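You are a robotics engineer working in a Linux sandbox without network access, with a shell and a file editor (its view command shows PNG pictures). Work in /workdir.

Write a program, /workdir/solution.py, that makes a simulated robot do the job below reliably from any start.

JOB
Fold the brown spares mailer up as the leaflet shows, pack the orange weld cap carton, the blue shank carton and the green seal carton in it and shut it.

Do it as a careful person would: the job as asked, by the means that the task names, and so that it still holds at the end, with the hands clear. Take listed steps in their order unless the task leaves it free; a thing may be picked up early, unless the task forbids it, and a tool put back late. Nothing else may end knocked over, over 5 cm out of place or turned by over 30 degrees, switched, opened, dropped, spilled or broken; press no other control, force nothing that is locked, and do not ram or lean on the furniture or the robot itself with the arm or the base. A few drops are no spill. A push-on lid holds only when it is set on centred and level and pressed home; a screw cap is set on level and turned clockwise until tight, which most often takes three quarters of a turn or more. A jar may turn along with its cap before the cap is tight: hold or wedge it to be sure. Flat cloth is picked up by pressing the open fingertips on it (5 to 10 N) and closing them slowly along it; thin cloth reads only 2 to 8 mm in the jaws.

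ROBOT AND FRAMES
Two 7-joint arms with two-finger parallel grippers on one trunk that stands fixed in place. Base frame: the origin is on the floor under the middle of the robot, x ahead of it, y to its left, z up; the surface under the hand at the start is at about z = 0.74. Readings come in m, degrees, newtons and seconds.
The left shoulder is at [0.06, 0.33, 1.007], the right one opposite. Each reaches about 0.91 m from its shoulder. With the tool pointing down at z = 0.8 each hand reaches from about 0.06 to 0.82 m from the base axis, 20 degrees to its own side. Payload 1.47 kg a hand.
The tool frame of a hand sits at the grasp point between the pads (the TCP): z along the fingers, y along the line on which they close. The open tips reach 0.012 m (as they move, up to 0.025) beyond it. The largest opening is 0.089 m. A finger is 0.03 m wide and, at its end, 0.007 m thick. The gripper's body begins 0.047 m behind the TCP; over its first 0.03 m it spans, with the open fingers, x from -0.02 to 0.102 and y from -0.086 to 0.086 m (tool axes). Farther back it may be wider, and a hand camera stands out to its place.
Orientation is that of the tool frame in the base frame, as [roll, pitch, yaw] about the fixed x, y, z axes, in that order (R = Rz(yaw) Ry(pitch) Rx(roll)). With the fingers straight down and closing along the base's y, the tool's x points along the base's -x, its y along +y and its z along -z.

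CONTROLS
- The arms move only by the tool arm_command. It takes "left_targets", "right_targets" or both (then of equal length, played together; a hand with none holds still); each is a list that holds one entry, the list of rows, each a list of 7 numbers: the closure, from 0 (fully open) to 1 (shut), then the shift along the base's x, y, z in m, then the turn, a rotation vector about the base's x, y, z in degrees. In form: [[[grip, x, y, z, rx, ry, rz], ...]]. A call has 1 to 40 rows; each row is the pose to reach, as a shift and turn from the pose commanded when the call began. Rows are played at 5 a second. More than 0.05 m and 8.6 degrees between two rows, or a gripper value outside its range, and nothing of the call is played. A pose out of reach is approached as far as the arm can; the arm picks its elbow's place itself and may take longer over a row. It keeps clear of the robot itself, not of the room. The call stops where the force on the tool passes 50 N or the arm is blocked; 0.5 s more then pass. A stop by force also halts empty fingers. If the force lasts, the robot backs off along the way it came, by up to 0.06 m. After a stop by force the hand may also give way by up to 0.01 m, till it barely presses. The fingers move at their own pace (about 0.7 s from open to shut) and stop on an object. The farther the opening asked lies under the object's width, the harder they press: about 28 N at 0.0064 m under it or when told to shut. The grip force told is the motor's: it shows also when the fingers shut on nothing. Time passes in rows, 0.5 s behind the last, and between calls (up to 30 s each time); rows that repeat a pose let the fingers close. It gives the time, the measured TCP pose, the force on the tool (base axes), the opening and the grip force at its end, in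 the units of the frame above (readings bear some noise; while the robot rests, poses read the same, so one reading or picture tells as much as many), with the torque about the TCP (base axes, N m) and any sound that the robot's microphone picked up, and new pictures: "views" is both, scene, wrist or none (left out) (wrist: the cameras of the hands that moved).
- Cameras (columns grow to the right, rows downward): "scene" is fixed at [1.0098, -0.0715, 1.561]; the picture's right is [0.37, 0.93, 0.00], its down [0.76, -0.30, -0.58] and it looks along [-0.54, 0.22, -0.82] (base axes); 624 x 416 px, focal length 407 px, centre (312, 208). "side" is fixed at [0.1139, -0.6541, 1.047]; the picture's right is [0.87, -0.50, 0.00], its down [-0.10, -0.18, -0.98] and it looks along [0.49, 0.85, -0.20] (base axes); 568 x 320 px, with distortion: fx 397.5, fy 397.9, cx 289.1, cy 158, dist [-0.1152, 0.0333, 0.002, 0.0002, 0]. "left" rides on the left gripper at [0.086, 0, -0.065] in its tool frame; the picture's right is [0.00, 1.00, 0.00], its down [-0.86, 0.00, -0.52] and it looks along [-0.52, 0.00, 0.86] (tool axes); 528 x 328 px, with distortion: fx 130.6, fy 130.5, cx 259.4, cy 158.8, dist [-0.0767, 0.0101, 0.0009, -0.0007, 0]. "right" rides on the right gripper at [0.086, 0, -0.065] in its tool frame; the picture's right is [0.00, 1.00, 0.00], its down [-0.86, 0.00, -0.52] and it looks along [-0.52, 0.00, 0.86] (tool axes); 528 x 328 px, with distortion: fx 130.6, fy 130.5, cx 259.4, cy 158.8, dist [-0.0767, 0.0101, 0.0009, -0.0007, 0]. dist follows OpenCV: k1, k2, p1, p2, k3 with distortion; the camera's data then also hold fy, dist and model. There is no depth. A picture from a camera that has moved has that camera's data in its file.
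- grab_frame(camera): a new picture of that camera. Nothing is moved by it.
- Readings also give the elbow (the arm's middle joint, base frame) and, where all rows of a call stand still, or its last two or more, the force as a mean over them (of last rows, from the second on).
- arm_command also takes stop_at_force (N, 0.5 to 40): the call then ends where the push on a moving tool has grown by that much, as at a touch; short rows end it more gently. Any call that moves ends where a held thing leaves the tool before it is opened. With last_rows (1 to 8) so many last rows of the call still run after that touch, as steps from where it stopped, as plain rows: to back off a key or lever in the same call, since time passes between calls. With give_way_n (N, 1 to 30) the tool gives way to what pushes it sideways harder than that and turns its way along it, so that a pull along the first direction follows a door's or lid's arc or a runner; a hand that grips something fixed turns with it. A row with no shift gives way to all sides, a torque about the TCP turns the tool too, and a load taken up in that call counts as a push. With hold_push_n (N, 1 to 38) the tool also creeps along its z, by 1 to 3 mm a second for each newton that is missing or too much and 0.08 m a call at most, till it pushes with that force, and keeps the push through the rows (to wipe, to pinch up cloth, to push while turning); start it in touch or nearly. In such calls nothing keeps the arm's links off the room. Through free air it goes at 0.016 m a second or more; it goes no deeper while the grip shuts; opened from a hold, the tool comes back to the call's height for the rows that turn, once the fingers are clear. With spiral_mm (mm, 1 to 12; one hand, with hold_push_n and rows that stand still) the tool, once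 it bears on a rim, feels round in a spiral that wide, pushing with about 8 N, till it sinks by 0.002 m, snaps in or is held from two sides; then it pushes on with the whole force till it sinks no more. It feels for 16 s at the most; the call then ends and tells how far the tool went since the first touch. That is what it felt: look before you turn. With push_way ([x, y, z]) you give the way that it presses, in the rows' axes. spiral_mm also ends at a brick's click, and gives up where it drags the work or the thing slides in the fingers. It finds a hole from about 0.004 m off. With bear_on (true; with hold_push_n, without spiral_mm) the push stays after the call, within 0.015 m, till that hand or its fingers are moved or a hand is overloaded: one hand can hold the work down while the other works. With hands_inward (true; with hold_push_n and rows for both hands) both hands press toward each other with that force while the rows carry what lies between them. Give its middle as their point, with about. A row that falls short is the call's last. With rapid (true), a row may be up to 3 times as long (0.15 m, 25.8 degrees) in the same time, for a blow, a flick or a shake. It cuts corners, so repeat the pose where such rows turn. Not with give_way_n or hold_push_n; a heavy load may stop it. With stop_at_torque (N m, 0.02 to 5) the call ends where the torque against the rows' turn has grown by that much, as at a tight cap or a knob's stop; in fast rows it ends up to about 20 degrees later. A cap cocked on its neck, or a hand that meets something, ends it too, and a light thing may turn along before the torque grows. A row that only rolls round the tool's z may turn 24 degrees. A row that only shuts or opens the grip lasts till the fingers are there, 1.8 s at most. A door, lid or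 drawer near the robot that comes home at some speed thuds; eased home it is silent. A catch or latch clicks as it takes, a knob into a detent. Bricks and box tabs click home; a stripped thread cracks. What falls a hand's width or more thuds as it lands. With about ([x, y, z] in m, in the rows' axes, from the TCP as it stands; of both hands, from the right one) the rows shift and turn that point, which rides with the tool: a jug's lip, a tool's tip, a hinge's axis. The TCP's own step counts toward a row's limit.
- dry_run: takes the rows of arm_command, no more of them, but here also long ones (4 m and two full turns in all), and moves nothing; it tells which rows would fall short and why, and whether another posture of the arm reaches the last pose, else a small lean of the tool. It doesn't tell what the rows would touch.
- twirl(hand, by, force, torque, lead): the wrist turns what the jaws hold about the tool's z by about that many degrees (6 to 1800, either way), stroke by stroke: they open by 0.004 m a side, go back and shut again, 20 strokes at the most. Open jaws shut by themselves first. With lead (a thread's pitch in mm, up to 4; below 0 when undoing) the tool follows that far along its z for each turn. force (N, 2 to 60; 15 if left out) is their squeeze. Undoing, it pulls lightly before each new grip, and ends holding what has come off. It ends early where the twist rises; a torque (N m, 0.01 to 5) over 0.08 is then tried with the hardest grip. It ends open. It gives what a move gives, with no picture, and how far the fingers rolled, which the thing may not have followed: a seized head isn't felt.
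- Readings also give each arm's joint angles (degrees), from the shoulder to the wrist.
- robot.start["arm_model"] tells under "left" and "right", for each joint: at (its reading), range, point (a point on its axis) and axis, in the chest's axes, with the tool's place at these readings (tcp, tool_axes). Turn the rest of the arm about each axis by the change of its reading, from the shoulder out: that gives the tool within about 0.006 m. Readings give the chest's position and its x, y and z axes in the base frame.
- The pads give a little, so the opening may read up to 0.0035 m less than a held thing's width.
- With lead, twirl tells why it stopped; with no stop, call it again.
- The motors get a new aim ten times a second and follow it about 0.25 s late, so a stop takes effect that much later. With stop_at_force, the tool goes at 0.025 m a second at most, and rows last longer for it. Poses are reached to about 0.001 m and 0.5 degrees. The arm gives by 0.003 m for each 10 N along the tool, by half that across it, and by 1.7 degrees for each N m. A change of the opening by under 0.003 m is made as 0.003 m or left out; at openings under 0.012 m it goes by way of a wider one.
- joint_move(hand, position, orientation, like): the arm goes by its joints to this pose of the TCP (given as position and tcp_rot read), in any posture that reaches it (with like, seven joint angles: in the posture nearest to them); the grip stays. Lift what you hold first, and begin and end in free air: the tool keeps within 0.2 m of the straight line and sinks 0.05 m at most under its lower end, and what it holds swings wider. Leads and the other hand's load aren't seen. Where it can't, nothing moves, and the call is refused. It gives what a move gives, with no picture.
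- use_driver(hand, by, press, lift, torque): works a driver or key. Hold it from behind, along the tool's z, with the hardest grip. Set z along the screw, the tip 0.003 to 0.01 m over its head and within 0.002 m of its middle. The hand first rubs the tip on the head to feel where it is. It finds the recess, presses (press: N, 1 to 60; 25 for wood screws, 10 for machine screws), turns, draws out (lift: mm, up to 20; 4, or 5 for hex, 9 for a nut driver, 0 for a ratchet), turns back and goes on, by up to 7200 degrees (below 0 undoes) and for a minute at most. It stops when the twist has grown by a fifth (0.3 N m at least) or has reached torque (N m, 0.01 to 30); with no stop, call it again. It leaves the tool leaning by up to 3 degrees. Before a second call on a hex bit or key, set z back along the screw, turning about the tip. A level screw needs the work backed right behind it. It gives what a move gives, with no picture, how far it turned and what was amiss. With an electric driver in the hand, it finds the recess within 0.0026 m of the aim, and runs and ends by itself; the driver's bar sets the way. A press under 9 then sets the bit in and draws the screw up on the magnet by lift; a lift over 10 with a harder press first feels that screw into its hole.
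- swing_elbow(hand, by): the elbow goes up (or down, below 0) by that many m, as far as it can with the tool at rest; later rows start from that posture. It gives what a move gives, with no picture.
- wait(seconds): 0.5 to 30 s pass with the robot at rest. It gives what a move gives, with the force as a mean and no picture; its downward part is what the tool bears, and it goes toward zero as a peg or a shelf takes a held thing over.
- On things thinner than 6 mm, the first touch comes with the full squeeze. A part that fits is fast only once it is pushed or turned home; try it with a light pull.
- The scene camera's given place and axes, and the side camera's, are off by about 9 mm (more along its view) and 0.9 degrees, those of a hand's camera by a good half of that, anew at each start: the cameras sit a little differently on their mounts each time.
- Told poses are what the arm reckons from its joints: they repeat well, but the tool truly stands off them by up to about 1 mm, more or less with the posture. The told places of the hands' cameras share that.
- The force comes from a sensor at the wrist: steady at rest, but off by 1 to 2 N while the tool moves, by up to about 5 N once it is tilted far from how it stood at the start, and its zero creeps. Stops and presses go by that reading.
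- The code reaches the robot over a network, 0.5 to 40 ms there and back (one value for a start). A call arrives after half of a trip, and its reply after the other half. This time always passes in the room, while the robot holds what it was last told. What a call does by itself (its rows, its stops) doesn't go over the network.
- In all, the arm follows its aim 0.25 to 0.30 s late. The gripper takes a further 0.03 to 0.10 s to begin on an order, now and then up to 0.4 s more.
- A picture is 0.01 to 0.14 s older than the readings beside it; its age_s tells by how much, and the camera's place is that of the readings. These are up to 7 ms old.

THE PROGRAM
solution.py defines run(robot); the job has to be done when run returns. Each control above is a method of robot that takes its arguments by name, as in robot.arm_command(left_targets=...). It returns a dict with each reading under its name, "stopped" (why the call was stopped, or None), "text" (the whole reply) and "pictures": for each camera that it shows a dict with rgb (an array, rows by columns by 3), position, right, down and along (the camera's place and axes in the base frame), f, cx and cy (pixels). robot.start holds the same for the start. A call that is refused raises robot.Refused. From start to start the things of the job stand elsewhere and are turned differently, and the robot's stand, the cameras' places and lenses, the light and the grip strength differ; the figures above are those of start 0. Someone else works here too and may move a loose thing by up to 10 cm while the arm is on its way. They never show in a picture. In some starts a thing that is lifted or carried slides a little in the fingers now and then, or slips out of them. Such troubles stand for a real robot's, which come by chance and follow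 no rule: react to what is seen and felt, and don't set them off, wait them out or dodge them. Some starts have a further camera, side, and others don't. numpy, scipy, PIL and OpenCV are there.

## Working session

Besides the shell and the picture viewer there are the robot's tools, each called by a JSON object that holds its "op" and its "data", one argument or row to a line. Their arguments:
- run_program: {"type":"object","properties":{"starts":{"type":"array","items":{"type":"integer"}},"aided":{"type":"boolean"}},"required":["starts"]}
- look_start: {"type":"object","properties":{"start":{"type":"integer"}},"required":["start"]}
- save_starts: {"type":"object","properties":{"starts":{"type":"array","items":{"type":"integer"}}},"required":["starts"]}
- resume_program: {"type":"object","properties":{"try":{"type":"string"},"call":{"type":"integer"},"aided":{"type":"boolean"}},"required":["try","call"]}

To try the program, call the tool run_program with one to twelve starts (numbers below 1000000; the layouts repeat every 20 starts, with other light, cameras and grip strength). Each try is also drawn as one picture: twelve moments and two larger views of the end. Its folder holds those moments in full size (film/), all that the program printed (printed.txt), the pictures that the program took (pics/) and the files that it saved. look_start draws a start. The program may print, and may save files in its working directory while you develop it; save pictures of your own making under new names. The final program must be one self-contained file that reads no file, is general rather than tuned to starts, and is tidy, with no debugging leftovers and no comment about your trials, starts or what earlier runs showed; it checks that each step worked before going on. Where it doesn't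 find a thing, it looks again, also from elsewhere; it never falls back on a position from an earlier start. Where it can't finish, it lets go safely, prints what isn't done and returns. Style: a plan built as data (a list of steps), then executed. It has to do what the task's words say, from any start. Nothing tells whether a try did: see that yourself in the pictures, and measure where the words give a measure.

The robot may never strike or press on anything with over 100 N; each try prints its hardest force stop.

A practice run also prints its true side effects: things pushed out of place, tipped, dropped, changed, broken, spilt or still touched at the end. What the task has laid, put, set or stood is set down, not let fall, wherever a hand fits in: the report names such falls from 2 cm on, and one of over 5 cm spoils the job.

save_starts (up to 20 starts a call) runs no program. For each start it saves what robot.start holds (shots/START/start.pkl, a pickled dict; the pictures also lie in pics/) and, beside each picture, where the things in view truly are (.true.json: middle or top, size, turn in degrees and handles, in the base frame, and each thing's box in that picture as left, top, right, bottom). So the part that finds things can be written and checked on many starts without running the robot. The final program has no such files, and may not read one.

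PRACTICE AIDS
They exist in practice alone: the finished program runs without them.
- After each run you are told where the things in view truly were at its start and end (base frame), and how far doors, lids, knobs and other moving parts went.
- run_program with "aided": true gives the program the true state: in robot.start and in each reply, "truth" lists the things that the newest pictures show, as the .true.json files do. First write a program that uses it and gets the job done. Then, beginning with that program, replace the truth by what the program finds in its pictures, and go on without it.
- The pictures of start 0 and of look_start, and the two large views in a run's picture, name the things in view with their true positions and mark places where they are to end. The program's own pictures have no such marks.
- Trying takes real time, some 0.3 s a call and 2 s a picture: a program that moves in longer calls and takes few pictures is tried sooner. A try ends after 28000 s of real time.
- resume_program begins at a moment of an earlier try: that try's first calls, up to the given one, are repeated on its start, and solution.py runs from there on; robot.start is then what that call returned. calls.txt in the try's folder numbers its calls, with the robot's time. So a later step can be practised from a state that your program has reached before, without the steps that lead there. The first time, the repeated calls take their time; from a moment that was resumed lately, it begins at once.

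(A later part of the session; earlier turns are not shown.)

{"op": "run_program", "data": {
  "starts": [8,1,3,7,13],
  "aided": true
}}

```text
start 8: the program ran to its end; ended at 273 s after 155 calls; force stops 5, the hardest at 76 N; side effects: none; picture: runs/068_start8/film.png
truly, at the start (base frame, m): brown spares mailer middle [0.339, 0.031, 0.741], turned -106.0 degrees; orange weld cap carton middle [0.26, 0.4, 0.753], turned 61.0 degrees; brown spares mailer inside top [0.343, 0.03, 0.743], turned -106.0 degrees; blue shank carton middle [0.33, -0.254, 0.753], turned 153.0 degrees; green seal carton middle [0.405, 0.382, 0.75], turned 154.0 degrees; brown spares mailer right back ear middle [0.382, -0.1, 0.741], turned to 0.0 degrees (shut 90.0, open 0.0); brown spares mailer left inner wall middle [0.388, 0.2, 0.741], turned to 0.0 degrees (shut 90.0, open 0.0); brown spares mailer back wall middle [0.415, 0.009, 0.741], turned to -0.0 degrees (shut 90.0, open 0.0); brown spares mailer right outer wall middle [0.306, -0.083, 0.741], turned to -0.0 degrees (shut 90.0, open 0.0); brown spares mailer right lid wing middle [0.463, -0.11, 0.741], turned to 0.0 degrees (shut 90.0, open 0.0); brown spares mailer right wall top middle [0.297, -0.111, 0.741], turned to 0.0 degrees (shut 90.0, open 0.0); brown spares mailer lid middle [0.49, -0.013, 0.741], turned to -0.0 degrees (shut 90.0, open 0.0); brown spares mailer left wall top middle [0.38, 0.173, 0.741], turned to 0.0 degrees (shut 90.0, open 0.0); brown spares mailer right inner wall middle [0.289, -0.138, 0.741], turned to 0.0 degrees (shut 90.0, open 0.0); brown spares mailer right front ear middle [0.232, -0.056, 0.741], turned to -0.0 degrees (shut 90.0, open 0.0); brown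 spares mailer front wall middle [0.263, 0.053, 0.741], turned to 0.0 degrees (shut 90.0, open 0.0)
truly, at the end (base frame, m): brown spares mailer middle [0.291, 0.021, 0.742], turned -88.0 degrees; orange weld cap carton middle [0.26, 0.4, 0.753], turned 61.0 degrees; brown spares mailer inside top [0.295, 0.021, 0.743], turned -88.0 degrees; blue shank carton middle [0.331, -0.28, 0.753], turned 180.0 degrees; green seal carton middle [0.405, 0.382, 0.75], turned 154.0 degrees; brown spares mailer right inner wall middle [0.298, -0.155, 0.742], turned to 0.0 degrees (shut 90.0, open 0.0); brown spares mailer right wall top middle [0.297, -0.127, 0.742], turned to 0.0 degrees (shut 90.0, open 0.0); brown spares mailer left inner wall middle [0.285, 0.197, 0.742], turned to 0.2 degrees (shut 90.0, open 0.0); brown spares mailer left wall top middle [0.286, 0.168, 0.742], turned to -0.2 degrees (shut 90.0, open 0.0); brown spares mailer right front ear middle [0.236, -0.095, 0.765], turned to -7.6 degrees (shut 90.0, open 0.0); brown spares mailer right outer wall middle [0.296, -0.098, 0.742], turned to 0.0 degrees (shut 90.0, open 0.0); brown spares mailer left outer wall middle [0.287, 0.14, 0.742], turned to 0.0 degrees (shut 90.0, open 0.0); brown spares mailer left front ear middle [0.228, 0.132, 0.765], turned to -7.6 degrees (shut 90.0, open 0.0); brown spares mailer left back ear middle [0.361, 0.137, 0.756], turned to 0.3 degrees (shut 90.0, open 0.0); brown spares mailer right back ear middle [0.369, -0.09, 0.755], turned to 0.0 degrees (shut 90.0, open 0.0); brown spares mailer left lid wing middle [0.427, 0.126, 0.802], turned to 0.2 degrees (shut 90.0, open 0.0)
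truly, parts that move: brown spares mailer right back ear turns from 90 (shut) to 0 (open) degrees: 0 at the start, 0 to 0 on the way, 0 at the end; brown spares mailer left inner wall turns from 90 (shut) to 0 (open) degrees: 0 at the start, 0 to 0.2 on the way, 0.2 at the end; brown spares mailer back wall turns from 90 (shut) to 0 (open) degrees: -0 at the start, -0 to 85.9 on the way, 35.3 at the end; brown spares mailer right outer wall turns from 90 (shut) to 0 (open) degrees: -0 at the start, -0 to 1.3 on the way, 0 at the end; brown spares mailer right lid wing turns from 90 (shut) to 0 (open) degrees: 0 at the start, 0 to 0 on the way, 0 at the end; brown spares mailer right wall top turns from 90 (shut) to 0 (open) degrees: 0 at the start, 0 to 0 on the way, 0 at the end; brown spares mailer lid turns from 90 (shut) to 0 (open) degrees: -0 at the start, -0 to 0.5 on the way, 0.4 at the end; brown spares mailer left wall top turns from 90 (shut) to 0 (open) degrees: 0 at the start, -0.2 to 0 on the way, -0.2 at the end

start 1: the program ran to its end; ended at 160 s after 100 calls; force stops 0; side effects: none; picture: runs/068_start1/film.png
truly, at the start (base frame, m): brown spares mailer middle [0.683, 0.064, 0.741], turned 57.0 degrees; orange weld cap carton middle [0.723, 0.292, 0.753], turned -73.0 degrees; brown spares mailer inside top [0.679, 0.066, 0.743], turned 57.0 degrees; blue shank carton middle [0.488, -0.12, 0.753], turned 30.0 degrees; green seal carton middle [0.585, 0.33, 0.75], turned 127.0 degrees; brown spares mailer left inner wall middle [0.588, -0.085, 0.741], turned to 0.0 degrees (shut 90.0, open 0.0); brown spares mailer tuck flap middle [0.488, 0.189, 0.741], turned to -0.0 degrees (shut 90.0, open 0.0); brown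 spares mailer left wall top middle [0.603, -0.061, 0.741], turned to 0.0 degrees (shut 90.0, open 0.0); brown spares mailer left back ear middle [0.556, 0.01, 0.741], turned to 0.0 degrees (shut 90.0, open 0.0); brown spares mailer left outer wall middle [0.619, -0.037, 0.741], turned to -0.0 degrees (shut 90.0, open 0.0); brown spares mailer right lid wing middle [0.603, 0.234, 0.741], turned to 0.0 degrees (shut 90.0, open 0.0); brown spares mailer left lid wing middle [0.495, 0.065, 0.741], turned to 0.0 degrees (shut 90.0, open 0.0); brown spares mailer lid middle [0.55, 0.149, 0.741], turned to -0.0 degrees (shut 90.0, open 0.0); brown spares mailer left front ear middle [0.688, -0.074, 0.741], turned to -0.0 degrees (shut 90.0, open 0.0); brown spares mailer back wall middle [0.616, 0.107, 0.741], turned to -0.0 degrees (shut 90.0, open 0.0); brown spares mailer right back ear middle [0.678, 0.201, 0.741], turned to 0.0 degrees (shut 90.0, open 0.0)
truly, at the end (base frame, m): brown spares mailer middle [0.683, 0.064, 0.742], turned 57.0 degrees; orange weld cap carton middle [0.58, 0.44, 0.753], turned 0.0 degrees; brown spares mailer inside top [0.68, 0.066, 0.743], turned 57.0 degrees; blue shank carton middle [0.481, -0.281, 0.753], turned 0.0 degrees; green seal carton middle [0.582, 0.342, 0.75], turned 0.0 degrees; brown spares mailer left lid wing middle [0.495, 0.065, 0.742], turned to 0.0 degrees (shut 90.0, open 0.0); brown spares mailer left back ear middle [0.556, 0.01, 0.742], turned to 0.0 degrees (shut 90.0, open 0.0); brown spares mailer back wall middle [0.616, 0.107, 0.742], turned to -0.0 degrees (shut 90.0, open 0.0); brown spares mailer front wall middle [0.75, 0.021, 0.742], turned to 0.0 degrees (shut 90.0, open 0.0); brown spares mailer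 left outer wall middle [0.619, -0.036, 0.742], turned to 0.0 degrees (shut 90.0, open 0.0); brown spares mailer lid middle [0.55, 0.149, 0.742], turned to -0.0 degrees (shut 90.0, open 0.0); brown spares mailer left wall top middle [0.603, -0.061, 0.742], turned to -0.0 degrees (shut 90.0, open 0.0); brown spares mailer left front ear middle [0.688, -0.074, 0.742], turned to 0.0 degrees (shut 90.0, open 0.0); brown spares mailer right outer wall middle [0.747, 0.164, 0.742], turned to 0.0 degrees (shut 90.0, open 0.0); brown spares mailer left inner wall middle [0.588, -0.085, 0.742], turned to -0.0 degrees (shut 90.0, open 0.0); brown spares mailer tuck flap middle [0.488, 0.189, 0.741], turned to 0.0 degrees (shut 90.0, open 0.0)
truly, parts that move: brown spares mailer left inner wall turns from 90 (shut) to 0 (open) degrees: 0 at the start, 0 to 0 on the way, -0 at the end; brown spares mailer tuck flap turns from 90 (shut) to 0 (open) degrees: -0 at the start, -0 to -0 on the way, 0 at the end; brown spares mailer left wall top turns from 90 (shut) to 0 (open) degrees: 0 at the start, 0 to 0 on the way, -0 at the end; brown spares mailer left back ear turns from 90 (shut) to 0 (open) degrees: 0 at the start, 0 to 0 on the way, 0 at the end; brown spares mailer left outer wall turns from 90 (shut) to 0 (open) degrees: -0 at the start, -0 to -0 on the way, 0 at the end; brown spares mailer right lid wing turns from 90 (shut) to 0 (open) degrees: 0 at the start, 0 to 0 on the way, 0 at the end; brown spares mailer left lid wing turns from 90 (shut) to 0 (open) degrees: 0 at the start, 0 to 0 on the way, 0 at the end; brown spares mailer lid turns from 90 (shut) to 0 (open) degrees: -0 at the start, -0 to -0 on the way, -0 at the end

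start 3: the program ran to its end; ended at 747 s after 354 calls; force stops 0; side effects: none; picture: runs/068_start3/film.png
truly, at the start (base frame, m): brown spares mailer middle [0.472, -0.154, 0.741], turned 86.0 degrees; orange weld cap carton middle [0.332, 0.345, 0.753], turned 154.0 degrees; brown spares mailer inside top [0.468, -0.154, 0.743], turned 86.0 degrees; blue shank carton middle [0.346, -0.324, 0.753], turned -52.0 degrees; green seal carton middle [0.347, 0.097, 0.75], turned -91.0 degrees; brown spares mailer right inner wall middle [0.486, 0.022, 0.741], turned to 0.0 degrees (shut 90.0, open 0.0); brown spares mailer right wall top middle [0.484, -0.007, 0.741], turned to 0.0 degrees (shut 90.0, open 0.0); brown spares mailer right outer wall middle [0.482, -0.035, 0.741], turned to -0.0 degrees (shut 90.0, open 0.0); brown spares mailer right back ear middle [0.403, -0.035, 0.741], turned to 0.0 degrees (shut 90.0, open 0.0); brown spares mailer left back ear middle [0.386, -0.261, 0.741], turned to 0.0 degrees (shut 90.0, open 0.0); brown spares mailer back wall middle [0.393, -0.148, 0.741], turned to -0.0 degrees (shut 90.0, open 0.0); brown spares mailer left outer wall middle [0.463, -0.273, 0.741], turned to -0.0 degrees (shut 90.0, open 0.0); brown spares mailer left wall top middle [0.461, -0.301, 0.741], turned to 0.0 degrees (shut 90.0, open 0.0); brown spares mailer left lid wing middle [0.306, -0.242, 0.741], turned to 0.0 degrees (shut 90.0, open 0.0); brown spares mailer right front ear middle [0.559, -0.047, 0.741], turned to -0.0 degrees (shut 90.0, open 0.0); brown spares mailer lid middle [0.315, -0.142, 0.741], turned to -0.0 degrees (shut 90.0, open 0.0)
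truly, at the end (base frame, m): brown spares mailer middle [0.401, 0.028, 0.741], turned -90.0 degrees; orange weld cap carton middle [0.427, 0.063, 0.756], turned -90.0 degrees; brown spares mailer inside top [0.405, 0.028, 0.743], turned -90.0 degrees; blue shank carton middle [0.387, 0.027, 0.756], turned -90.0 degrees; green seal carton middle [0.428, -0.006, 0.753], turned -89.0 degrees; brown spares mailer left wall top middle [0.401, 0.119, 0.793], turned to 89.9 degrees (shut 90.0, open 0.0); brown spares mailer right wall top middle [0.401, -0.062, 0.792], turned to 92.5 degrees (shut 90.0, open 0.0); brown spares mailer left outer wall middle [0.401, 0.122, 0.767], turned to 89.4 degrees (shut 90.0, open 0.0); brown spares mailer right outer wall middle [0.402, -0.065, 0.767], turned to 89.5 degrees (shut 90.0, open 0.0); brown spares mailer left lid wing middle [0.4, 0.111, 0.773], turned to 88.7 degrees (shut 90.0, open 0.0); brown spares mailer right lid wing middle [0.401, -0.054, 0.773], turned to 88.6 degrees (shut 90.0, open 0.0); brown spares mailer left inner wall middle [0.401, 0.115, 0.768], turned to 89.3 degrees (shut 90.0, open 0.0); brown spares mailer right inner wall middle [0.401, -0.058, 0.767], turned to 86.6 degrees (shut 90.0, open 0.0); brown spares mailer left front ear middle [0.37, 0.118, 0.766], turned to 89.4 degrees (shut 90.0, open 0.0); brown spares mailer right front ear middle [0.371, -0.062, 0.766], turned to 89.5 degrees (shut 90.0, open 0.0); brown spares mailer left back ear middle [0.431, 0.119, 0.765], turned to 89.5 degrees (shut 90.0, open 0.0)
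truly, parts that move: brown spares mailer right inner wall turns from 90 (shut) to 0 (open) degrees: 0 at the start, 0 to 108.7 on the way, 86.6 at the end; brown spares mailer right wall top turns from 90 (shut) to 0 (open) degrees: 0 at the start, -0.1 to 99.2 on the way, 92.5 at the end; brown spares mailer right outer wall turns from 90 (shut) to 0 (open) degrees: -0 at the start, -0.1 to 90.5 on the way, 89.5 at the end; brown spares mailer right back ear turns from 90 (shut) to 0 (open) degrees: 0 at the start, -27.8 to 141.2 on the way, 89.5 at the end; brown spares mailer left back ear turns from 90 (shut) to 0 (open) degrees: 0 at the start, -27.8 to 140.7 on the way, 89.5 at the end; brown spares mailer back wall turns from 90 (shut) to 0 (open) degrees: -0 at the start, -0 to 148.3 on the way, 91.4 at the end; brown spares mailer left outer wall turns from 90 (shut) to 0 (open) degrees: -0 at the start, -0 to 90.5 on the way, 89.4 at the end; brown spares mailer left wall top turns from 90 (shut) to 0 (open) degrees: 0 at the start, -0.2 to 98.8 on the way, 89.9 at the end

start 7: the program ran to its end; ended at 747 s after 346 calls; force stops 0; side effects: none; picture: runs/068_start7/film.png
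truly, at the start (base frame, m): brown spares mailer middle [0.42, -0.09, 0.741], turned -15.0 degrees; orange weld cap carton middle [0.441, 0.254, 0.753], turned -138.0 degrees; brown spares mailer inside top [0.421, -0.086, 0.743], turned -15.0 degrees; blue shank carton middle [0.303, -0.371, 0.753], turned -129.0 degrees; green seal carton middle [0.298, 0.343, 0.75], turned 10.0 degrees; brown spares mailer tuck flap middle [0.482, 0.134, 0.741], turned to -0.0 degrees (shut 90.0, open 0.0); brown spares mailer front wall middle [0.399, -0.166, 0.741], turned to 0.0 degrees (shut 90.0, open 0.0); brown spares mailer lid middle [0.462, 0.062, 0.741], turned to -0.0 degrees (shut 90.0, open 0.0); brown spares mailer left lid wing middle [0.365, 0.09, 0.741], turned to 0.0 degrees (shut 90.0, open 0.0); brown spares mailer right front ear middle [0.508, -0.195, 0.741], turned to -0.0 degrees (shut 90.0, open 0.0); brown spares mailer right outer wall middle [0.534, -0.121, 0.741], turned to -0.0 degrees (shut 90.0, open 0.0); brown spares mailer right wall top middle [0.562, -0.129, 0.741], turned to 0.0 degrees (shut 90.0, open 0.0); brown spares mailer left front ear middle [0.29, -0.135, 0.741], turned to -0.0 degrees (shut 90.0, open 0.0); brown spares mailer back wall middle [0.441, -0.013, 0.741], turned to -0.0 degrees (shut 90.0, open 0.0); brown spares mailer right lid wing middle [0.559, 0.037, 0.741], turned to 0.0 degrees (shut 90.0, open 0.0); brown spares mailer left back ear middle [0.331, 0.016, 0.741], turned to 0.0 degrees (shut 90.0, open 0.0)
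truly, at the end (base frame, m): brown spares mailer middle [0.399, 0.025, 0.741], turned -91.0 degrees; orange weld cap carton middle [0.424, 0.057, 0.756], turned -91.0 degrees; brown spares mailer inside top [0.403, 0.024, 0.743], turned -91.0 degrees; blue shank carton middle [0.386, 0.026, 0.756], turned 88.0 degrees; green seal carton middle [0.423, -0.012, 0.753], turned 90.0 degrees; brown spares mailer left wall top middle [0.401, 0.115, 0.793], turned to 82.3 degrees (shut 90.0, open 0.0); brown spares mailer right wall top middle [0.398, -0.066, 0.792], turned to 92.5 degrees (shut 90.0, open 0.0); brown spares mailer left outer wall middle [0.401, 0.118, 0.767], turned to 89.5 degrees (shut 90.0, open 0.0); brown spares mailer right outer wall middle [0.398, -0.069, 0.767], turned to 89.5 degrees (shut 90.0, open 0.0); brown spares mailer left lid wing middle [0.4, 0.107, 0.774], turned to 88.7 degrees (shut 90.0, open 0.0); brown spares mailer left inner wall middle [0.401, 0.111, 0.768], turned to 96.9 degrees (shut 90.0, open 0.0); brown spares mailer right lid wing middle [0.397, -0.058, 0.774], turned to 89.0 degrees (shut 90.0, open 0.0); brown spares mailer right inner wall middle [0.398, -0.062, 0.767], turned to 86.7 degrees (shut 90.0, open 0.0); brown spares mailer left front ear middle [0.37, 0.115, 0.766], turned to 89.5 degrees (shut 90.0, open 0.0); brown spares mailer right back ear middle [0.428, -0.066, 0.765], turned to 89.5 degrees (shut 90.0, open 0.0); brown spares mailer right front ear middle [0.367, -0.065, 0.766], turned to 89.4 degrees (shut 90.0, open 0.0)
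truly, parts that move: brown spares mailer tuck flap turns from 90 (shut) to 0 (open) degrees: -0 at the start, -0 to 135.7 on the way, 90.3 at the end; brown spares mailer front wall turns from 90 (shut) to 0 (open) degrees: 0 at the start, 0 to 149.5 on the way, 89.1 at the end; brown spares mailer lid turns from 90 (shut) to 0 (open) degrees: -0 at the start, -2.8 to 89.3 on the way, 89.2 at the end; brown spares mailer left lid wing turns from 90 (shut) to 0 (open) degrees: 0 at the start, -0.6 to 148.8 on the way, 88.7 at the end; brown spares mailer right front ear turns from 90 (shut) to 0 (open) degrees: -0 at the start, -39.4 to 145.7 on the way, 89.4 at the end; brown spares mailer right outer wall turns from 90 (shut) to 0 (open) degrees: -0 at the start, -0 to 90.5 on the way, 89.5 at the end; brown spares mailer right wall top turns from 90 (shut) to 0 (open) degrees: 0 at the start, -0.1 to 98.9 on the way, 92.5 at the end; brown spares mailer left front ear turns from 90 (shut) to 0 (open) degrees: -0 at the start, -39.4 to 144.8 on the way, 89.5 at the end

start 13: the program ran to its end; ended at 65 s after 39 calls; force stops 0; side effects: none; picture: runs/068_start13/film.png
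truly, at the start (base frame, m): brown spares mailer middle [0.488, 0.122, 0.741], turned 69.0 degrees; orange weld cap carton middle [0.359, 0.365, 0.753], turned 163.0 degrees; brown spares mailer inside top [0.485, 0.124, 0.743], turned 69.0 degrees; blue shank carton middle [0.365, -0.078, 0.753], turned -40.0 degrees; green seal carton middle [0.417, 0.435, 0.75], turned 3.0 degrees; brown spares mailer right inner wall middle [0.551, 0.287, 0.741], turned to 0.0 degrees (shut 90.0, open 0.0); brown spares mailer right back ear middle [0.456, 0.256, 0.741], turned to 0.0 degrees (shut 90.0, open 0.0); brown spares mailer right wall top middle [0.541, 0.261, 0.741], turned to 0.0 degrees (shut 90.0, open 0.0); brown spares mailer left inner wall middle [0.426, -0.042, 0.741], turned to 0.0 degrees (shut 90.0, open 0.0); brown spares mailer left wall top middle [0.436, -0.016, 0.741], turned to 0.0 degrees (shut 90.0, open 0.0); brown spares mailer left outer wall middle [0.446, 0.011, 0.741], turned to -0.0 degrees (shut 90.0, open 0.0); brown spares mailer right lid wing middle [0.376, 0.272, 0.741], turned to 0.0 degrees (shut 90.0, open 0.0); brown spares mailer left back ear middle [0.375, 0.044, 0.741], turned to 0.0 degrees (shut 90.0, open 0.0); brown spares mailer right outer wall middle [0.531, 0.234, 0.741], turned to -0.0 degrees (shut 90.0, open 0.0); brown spares mailer left front ear middle [0.521, -0.011, 0.741], turned to -0.0 degrees (shut 90.0, open 0.0); brown spares mailer left lid wing middle [0.305, 0.085, 0.741], turned to 0.0 degrees (shut 90.0, open 0.0)
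truly, at the end (base frame, m): brown spares mailer middle [0.489, 0.122, 0.742], turned 69.0 degrees; orange weld cap carton middle [0.359, 0.365, 0.753], turned 163.0 degrees; brown spares mailer inside top [0.485, 0.124, 0.743], turned 69.0 degrees; blue shank carton middle [0.365, -0.079, 0.753], turned -39.0 degrees; green seal carton middle [0.417, 0.435, 0.75], turned 3.0 degrees; brown spares mailer back wall middle [0.414, 0.151, 0.742], turned to -0.0 degrees (shut 90.0, open 0.0); brown spares mailer left outer wall middle [0.446, 0.011, 0.742], turned to -0.0 degrees (shut 90.0, open 0.0); brown spares mailer left back ear middle [0.375, 0.044, 0.742], turned to 0.0 degrees (shut 90.0, open 0.0); brown spares mailer left wall top middle [0.436, -0.016, 0.742], turned to -0.0 degrees (shut 90.0, open 0.0); brown spares mailer front wall middle [0.563, 0.094, 0.742], turned to 0.0 degrees (shut 90.0, open 0.0); brown spares mailer left front ear middle [0.522, -0.011, 0.742], turned to 0.0 degrees (shut 90.0, open 0.0); brown spares mailer left inner wall middle [0.426, -0.042, 0.741], turned to 0.0 degrees (shut 90.0, open 0.0); brown spares mailer lid middle [0.341, 0.178, 0.742], turned to 0.0 degrees (shut 90.0, open 0.0); brown spares mailer left lid wing middle [0.305, 0.085, 0.742], turned to -0.0 degrees (shut 90.0, open 0.0); brown spares mailer right back ear middle [0.456, 0.256, 0.742], turned to 0.0 degrees (shut 90.0, open 0.0); brown spares mailer right lid wing middle [0.376, 0.273, 0.741], turned to 0.0 degrees (shut 90.0, open 0.0)
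truly, parts that move: brown spares mailer right inner wall turns from 90 (shut) to 0 (open) degrees: 0 at the start, 0 to 0 on the way, -0 at the end; brown spares mailer right back ear turns from 90 (shut) to 0 (open) degrees: 0 at the start, 0 to 0 on the way, 0 at the end; brown spares mailer right wall top turns from 90 (shut) to 0 (open) degrees: 0 at the start, 0 to 0 on the way, -0 at the end; brown spares mailer left inner wall turns from 90 (shut) to 0 (open) degrees: 0 at the start, 0 to 0 on the way, 0 at the end; brown spares mailer left wall top turns from 90 (shut) to 0 (open) degrees: 0 at the start, 0 to 0 on the way, -0 at the end; brown spares mailer left outer wall turns from 90 (shut) to 0 (open) degrees: -0 at the start, -0 to -0 on the way, -0 at the end; brown spares mailer right lid wing turns from 90 (shut) to 0 (open) degrees: 0 at the start, 0 to 0 on the way, 0 at the end; brown spares mailer left back ear turns from 90 (shut) to 0 (open) degrees: 0 at the start, 0 to 0 on the way, 0 at the end
```

```bash
cd /workdir && ./L 5 | sed 's/front=[0-9]* //; s/back=[0-9]* //; s/[rl][fb]e=-*[0-9]* //g; s/ [lr] e\[[^]]*\] F\[[^]]*\] w[23]\.[0-9]\/2[0-9]//' | cut -c1-330
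```

```text
#### 068_start1

==0 survey @0  top 740.4
==1 calibrate @11  edge 386.8 377 [23] q=0.00 [-64 683 147] [23] blue [119 488 119] [23] green [-330 586 37] [23] orange [-293 723 19]
==2 crease_bac @23 [26] q=0.94 [-64 683 147] back=0/-0 [44] q=0.94 [-64 683 147] back=0/-0 [62] q=0.94 [-64 683 147] back=0/-0 [67] orange [-285 720 33] err[7. -2.6 15.8] [81] orange [-291 723 18] err[149.2 143. -72.5] [84] q=0.96 [-64 683 147] back=0/-0  T: the orange carton is not where it was
 ! 100 right hand out of reach, approached as far as the arm can: row 12 (row 12: the arm is stretched; short by 0.011 m and 0.0 degrees) Traceback (most recent call last):  File "/workdir/src/fold.py", line 45, in go  return self.arms.move(paths, speed, hold, feel)  ~~~~~~~~~~~~~~^^^^^^^^^^^^^^^^^^^^^^^^^^  File "/workdir/src/m
#### 068_start13

==0 survey @0  top 740.3
==1 calibrate @11  edge 286.3 379 [23] q=0.00 [-122 488 159] [23] blue [78 365 50] [23] green [-434 417 92] [23] orange [-365 361 73]
==2 crease_bac @23 [26] q=0.85 [-122 488 159] back=0/-0
 stop 35 stopped in row 2 (right hand): the held thing left the tool; [0. -0.1 0.] [-0.1 0.1 0.]  T: the blue carton is not in the hand
 ! 39 left hand out of reach, approached as far as the arm can: row 6 (row 6: the arm would meet the other arm; short by 0.011 m and 0.0 degrees) Traceback (most recent call last):  File "/workdir/src/fold.py", line 45, in go  return self.arms.move(paths, speed, hold, feel)  ~~~~~~~~~~~~~~^^^^^^^^^^^^^^^^^^^^^^^^^^  File "/workd
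#### 068_start3

==0 survey @0  top 740.4
==1 calibrate @11  edge 236.4 478 [23] q=0.00 [154 473 176] [23] blue [323 345 38] [23] green [-98 348 1] [23] orange [-343 333 65]
==2 crease_bac @23 [26] q=0.83 [153 473 176] [44] q=0.85 [153 473 176] back=0 [62] q=0.85 [153 473 176] back=0 [71] q=0.90 [21 406 94] back=0/-0 [80] q=0.86 [-23 325 1] back=0 [88] q=0.84 [-24 322 0] back=0
[94] hooked d[0.3 -0.1 0.1] t0 | l e[2.2 2.7 10.4] F[-1.6 -3.4 22.3] w89.1/1 r e[-0. -0.4 -0.4] F[0.1 0.1 0.] w29.7/0
[96] lifted d[0.3 1.9 0.1] t14 | l e[2.3 2.9 10.5] F[-1.6 -3. 22.1] w89.1/1 r e[0.5 -0.7 -0.] F[0.1 -1.5 -1.1] w30.5/1 [105] q=0.81 [-25 321 0] back=36
==3 stand_fron @105 [108] q=0.75 [-25 321 0] front=4
[114] hooked d[0.5 -0.2 0.4] t0 | l e[2.7 2.2 10.3] F[-3.2 -1.5 22.1] w89.1/1 r e[0.4 -0.1 0.1] F[0. -0.1 0.2] w30.0/0
[116] raised d[1.5 1.8 0.4] t0 | l e[2.9 3. 10.4] F[-2.2 -0.2 20.6] w89.1/1 r e[-0.4 -1.7 0.4] F[0.5 -4.6 -0.7] w30.8/2 [126] q=0.89 [-25 321 0] front=87
==4 stand_back @126 [138] q=0.84 [-25 321 0] back=84
==5 square_up @138 [147] q=0.93 [-25 400 0]
==6 fold_ears @147 [163] q=0.91 [-26 402 0] rfe=96/86 rbe=85/82
==7 fold_ears @163
[179] q=0.96 [-26 402 0] rfe=95/86 lfe=88/85 lbe=84/82
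==8 roll_side @179
[194] pinch d[-0.9 0.5 -0.1] t2 li=109 lt=71 lo=90 | l e[-0.9 -0.5 -0.7] F[0.6 -0.3 -4.] w9.7/16  heard 196 click, click
[197] stroked d[0.1 0.5 -0.1] t0 li=100 lo=90 lt=81 | l e[0.2 -0.1 7.9] F[-5. -6.8 18.8] w9.7/15
[203] top d[1.1 -0.5 0.9] t0 lt=92 li=89 lo=90 | l e[1.5 -0.2 11.8] F[-3.9 -7.9 24.2] [211] q=0.96 [-27 400 0] lo=94/89 li=87/88
==9 roll_side @211
[226] pinch d[1.6 1.6 -0.4] t2 lt=91 li=89 lo=90 ri=109 ro=90 rt=72 | l e[1.3 1.7 5.9] F[-2. -1.4 10.9] w9.7/26 r e[1.6 -0.1 -1.4] F[2.5 0.6 -3.4] w9.7/16  heard 229 click, click
[230] stroked d[0.6 2.6 -0.4] t0 lt=91 ri=100 li=89 lo=90 ro=90 rt=80 | l e[0.3 1.9 5.5] F[-2.5 -0.4 11.1] w9.7/26 r e[0.8 1.6 9.9] F[10.1 -5.1 20.3] w9.7/16
[236] top d[0.6 1.6 0.6] t0 lt=91 li=89 lo=90 rt=94 ri=87 ro=90 | l e[1.1 1.6 4.8] F[-1. -0.2 7.4] w9.7/26 r e[-1.7 -0.1 11.9] F[5. -8.5 24.4] [244] q=0.95 [-27 401 0] ro=94/89 ri=87/87
==10 pack @244 [261] q=0.92 [-26 401 0]
==11 pack @261 [275] green [9 436 -179] err[-0. 9.5 -0.1] [280] q=0.87 [-27 400 0]
==12 pack @280 [294] orange [-116 397 103] err[-56.4 -29. -77.1] [299] q=0.91 [-26 400 0]
==13 fold_tuck @299 [312] q=0.94 [-27 399 0] tuck=77/80
==14 fold_wing @312 [325] q=0.88 [-29 399 2] rw=90/86
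==15 fold_wing @325 [338] q=0.89 [-28 400 0] lw=90/88
==16 shut @338 [354] q=0.97 [-29 402 0] lid=94
== stop 99 @354
#### 068_start7

==0 survey @0  top 740.5
==1 calibrate @11  edge 237.2 430 [23] q=0.00 [90 420 74] [23] blue [371 303 140] [23] green [-342 299 101] [23] orange [-252 443 -47]
==2 crease_bac @23 [26] q=0.91 [90 421 74] back=0/-0 [46] q=0.91 [90 421 74] back=0/-0 [55] q=0.86 [-22 326 1] [63] q=0.85 [-23 323 0] back=0
[69] hooked d[-0.9 -0.2 0.2] t0 | l e[2.3 2.5 10.2] F[-2.3 -5.1 23.2] w89.2/1 r e[0.1 -0.5 0.1] F[-0.4 0. 0.3] w30.0/0
[71] lifted d[-0.9 0.8 0.2] t14 | l e[2.4 2.6 10.3] F[-2.1 -4.6 23.] w89.2/1 r e[0.1 -1.4 -0.5] F[-0.3 -1.9 -0.6] w30.4/1 [80] q=0.80 [-24 322 -1] back=36
==3 stand_fron @80 [83] q=0.81 [-24 322 -1] front=10
[89] hooked d[0.3 -0.5 0.6] t0 | l e[2.6 2.1 10.5] F[-4.2 -3.3 24.3] w89.2/1 r e[0.2 -0.4 0.4] F[-0.6 0.3 0.3] w30.4/0
[91] raised d[0.3 1.5 0.6] t0 | l e[3.4 3.3 10.5] F[-3.3 -2.3 24.4] w89.2/0 r e[0.3 -1.9 0.5] F[1.1 -4. 1.6] w30.8/1 [101] q=0.86 [-24 324 0] front=88
==4 stand_back @101 [113] q=0.84 [-24 323 0] back=84
==5 square_up @113 [122] q=0.88 [-24 401 0]
==6 fold_ears @122 [138] q=0.91 [-24 401 1] rfe=85/85 rbe=84/83
==7 fold_ears @138 [154] q=0.96 [-24 401 0] lfe=88/85 lbe=84/84
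==8 roll_side @154
[169] pinch d[-0.1 0.8 -0.4] t2 li=111 lo=90 lt=69 ro=2 | l e[-0.4 0.4 -1.6] F[-1.9 0.3 -3.6] w9.6/17
[174] stroked d[0.9 1.8 -0.4] t0 li=108 lo=90 lt=72 | l e[0.6 2.6 12.] F[-9.8 -5.9 24.8] w9.6/17  heard 179 click, click
[180] top d[-0.1 1.8 -0.4] t0 lt=84 li=96 lo=91 | l e[1.6 0.1 12.5] F[-7. -8.8 28.5] [188] q=0.96 [-23 402 0] lo=94/90 li=87/96
==9 roll_side @188
[204] pinch d[2.1 1.5 -0.1] t2 lt=84 li=97 lo=90 ri=110 ro=90 rt=70 | l e[1.5 2.4 5.6] F[-2.7 -0.6 10.4] w9.6/28 r e[1.8 0.4 -1.4] F[1.9 0.9 -4.8] w9.6/18  heard 207 click, click
[208] stroked d[0.1 2.5 -0.1] t0 lt=84 li=97 lo=90 ri=101 ro=90 rt=80 | l e[0.2 2.7 5.1] F[-3.2 0.3 10.3] w9.6/28 r e[0.7 2.1 11.2] F[10.8 -6.9 22.4] w9.6/18
[214] top d[1.1 1.5 -0.1] t0 li=97 lo=90 lt=84 rt=94 ri=87 ro=90 | l e[1.1 2.1 4.6] F[-0.6 -0.6 8.4] w9.6/28 r e[-1.8 0.3 11.5] F[4. -6.8 22.5] [222] q=0.84 [-22 402 0] ro=90/89 ri=87/87
==10 pack @222 [240] q=0.89 [-22 402 0]
==11 pack @240 [254] green [15 436 176] err[2.2 10.5 -4.] [259] q=0.92 [-22 402 0]
==12 pack @259 [273] orange [-343 433 -91] err[-288. 8.1 88.9] [278] q=0.94 [-22 402 0]
==13 fold_tuck @278 [291] q=0.93 [-23 399 0] tuck=78/80
==14 fold_wing @291 [304] q=0.94 [-24 398 0] rw=82/87 [317] q=0.94 [-26 397 1] rw=90/89
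==15 fold_wing @317 [330] q=0.93 [-24 399 -1] lw=90/87
==16 shut @330 [346] q=0.99 [-24 400 -1] lid=90
== stop 99 @346
#### 068_start8

==0 survey @0  top 740.7
==1 calibrate @11  edge 186.2 429 [23] q=0.00 [-30 339 -16] [23] blue [254 331 63] [23] green [-380 404 62] [23] orange [-399 259 -29]
==2 crease_bac @23 [26] q=0.96 [-30 339 -16] back=0/-0 [44] q=0.96 [-31 339 -16] back=0/-0
 stop 47 stopped in row 4 (right hand): the force on the tool passed [0.1 0.4 0.5] [-0.1 -0.1 0.]
 T: stopped in row 4 (right hand): the force on the tool passed its limit [52] q=0.96 [-31 339 -16] back=-0 [55] q=0.96 [-31 339 -16] back=-1
 stop 58 stopped in row 6 (right hand): the force on the tool passed [0.5 -0.7 1.4] [-0.1 0. 0.3]
 T: stopped in row 6 (right hand): the force on the tool passed its limit [63] q=0.96 [-31 339 -16] back=-1 [66] q=0.97 [-31 339 -16] back=-0 [74] q=0.93 [-20 298 2] back=-0 [82] q=0.80 [-21 286 0] back=-0
[88] hooked d[-0.1 0.4 0.2] t0 | l e[2.2 3.2 10.1] F[1.1 -4. 23.1] w89.2/1 r e[0.8 -1.6 -0.] F[0.7 -4.6 0.8] w66.8/2
[90] lifted d[0.9 3.4 0.2] t14 | l e[2.3 4.1 9.9] F[1.4 -3.2 23.6] w89.2/2 r e[0.1 -0.2 0.2] F[-0.3 -1.1 -1.] w30.0/0 [99] q=0.76 [-21 291 1] back=36
==3 stand_fron @99 [102] q=0.76 [-21 291 1] [110] q=0.75 [-22 286 0] front=6
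[116] hooked d[-0.3 0.5 0.4] t0 | l e[3.1 3.6 10.] F[-3.2 -1. 22.5] w89.2/1 r e[0.1 -1.6 -0.1] F[0.2 -5.1 0.6] w67.3/2
[118] raised d[1.7 5.5 2.4] t0 | l e[3.1 5.8 9.9] F[-3.2 3.2 20.8] w89.5/2 r e[-1.1 -0.9 2.4] F[1.5 -4.2 4.6] w30.0/0 [128] q=0.88 [-20 291 2] front=84
==4 stand_back @128
 stop 132 stopped in row 3 (left hand): the force on the tool passed i [-3.4 -6. 33.] [-1. 0.1 0.6]
 T: stopped in row 3 (left hand): the force on the tool passed its limit a [138] q=0.85 [-20 292 2] back=34
 stop 142 stopped in row 2 (left hand): the force on the tool passed i [-2.2 -6.5 33.] [-1.3 1.7 1.1]
 T: stopped in row 2 (left hand): the force on the tool passed its limit a [147] q=0.83 [-20 292 2] back=34
 stop 150 stopped in row 7 (left hand): the force on the tool passed i [-1.5 -0.1 5.1] [-0.4 0.2 0.2]
 T: stopped in row 7 (left hand): the force on the tool passed its limit a [155] q=0.87 [-20 292 2] FAILED stand the back wall up
```

```bash
cd /workdir; ls; wc -l src/*.py
```

```text
D
L
X
geo.py
mont.py
pics
rect.py
runs
shots
solution.py
src
src_049
src_053
start0
top.py
v
   49 src/blank.py
   66 src/clear.py
   27 src/cstat.py
   21 src/ctest.py
   77 src/dev.py
   21 src/ex.py
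   83 src/fake.py
  319 src/fold.py
  366 src/job.py
  145 src/lab.py
  172 src/motion.py
    8 src/ov.py
  244 src/sight.py
   11 src/t1.py
   29 src/vt.py
 1638 total
```

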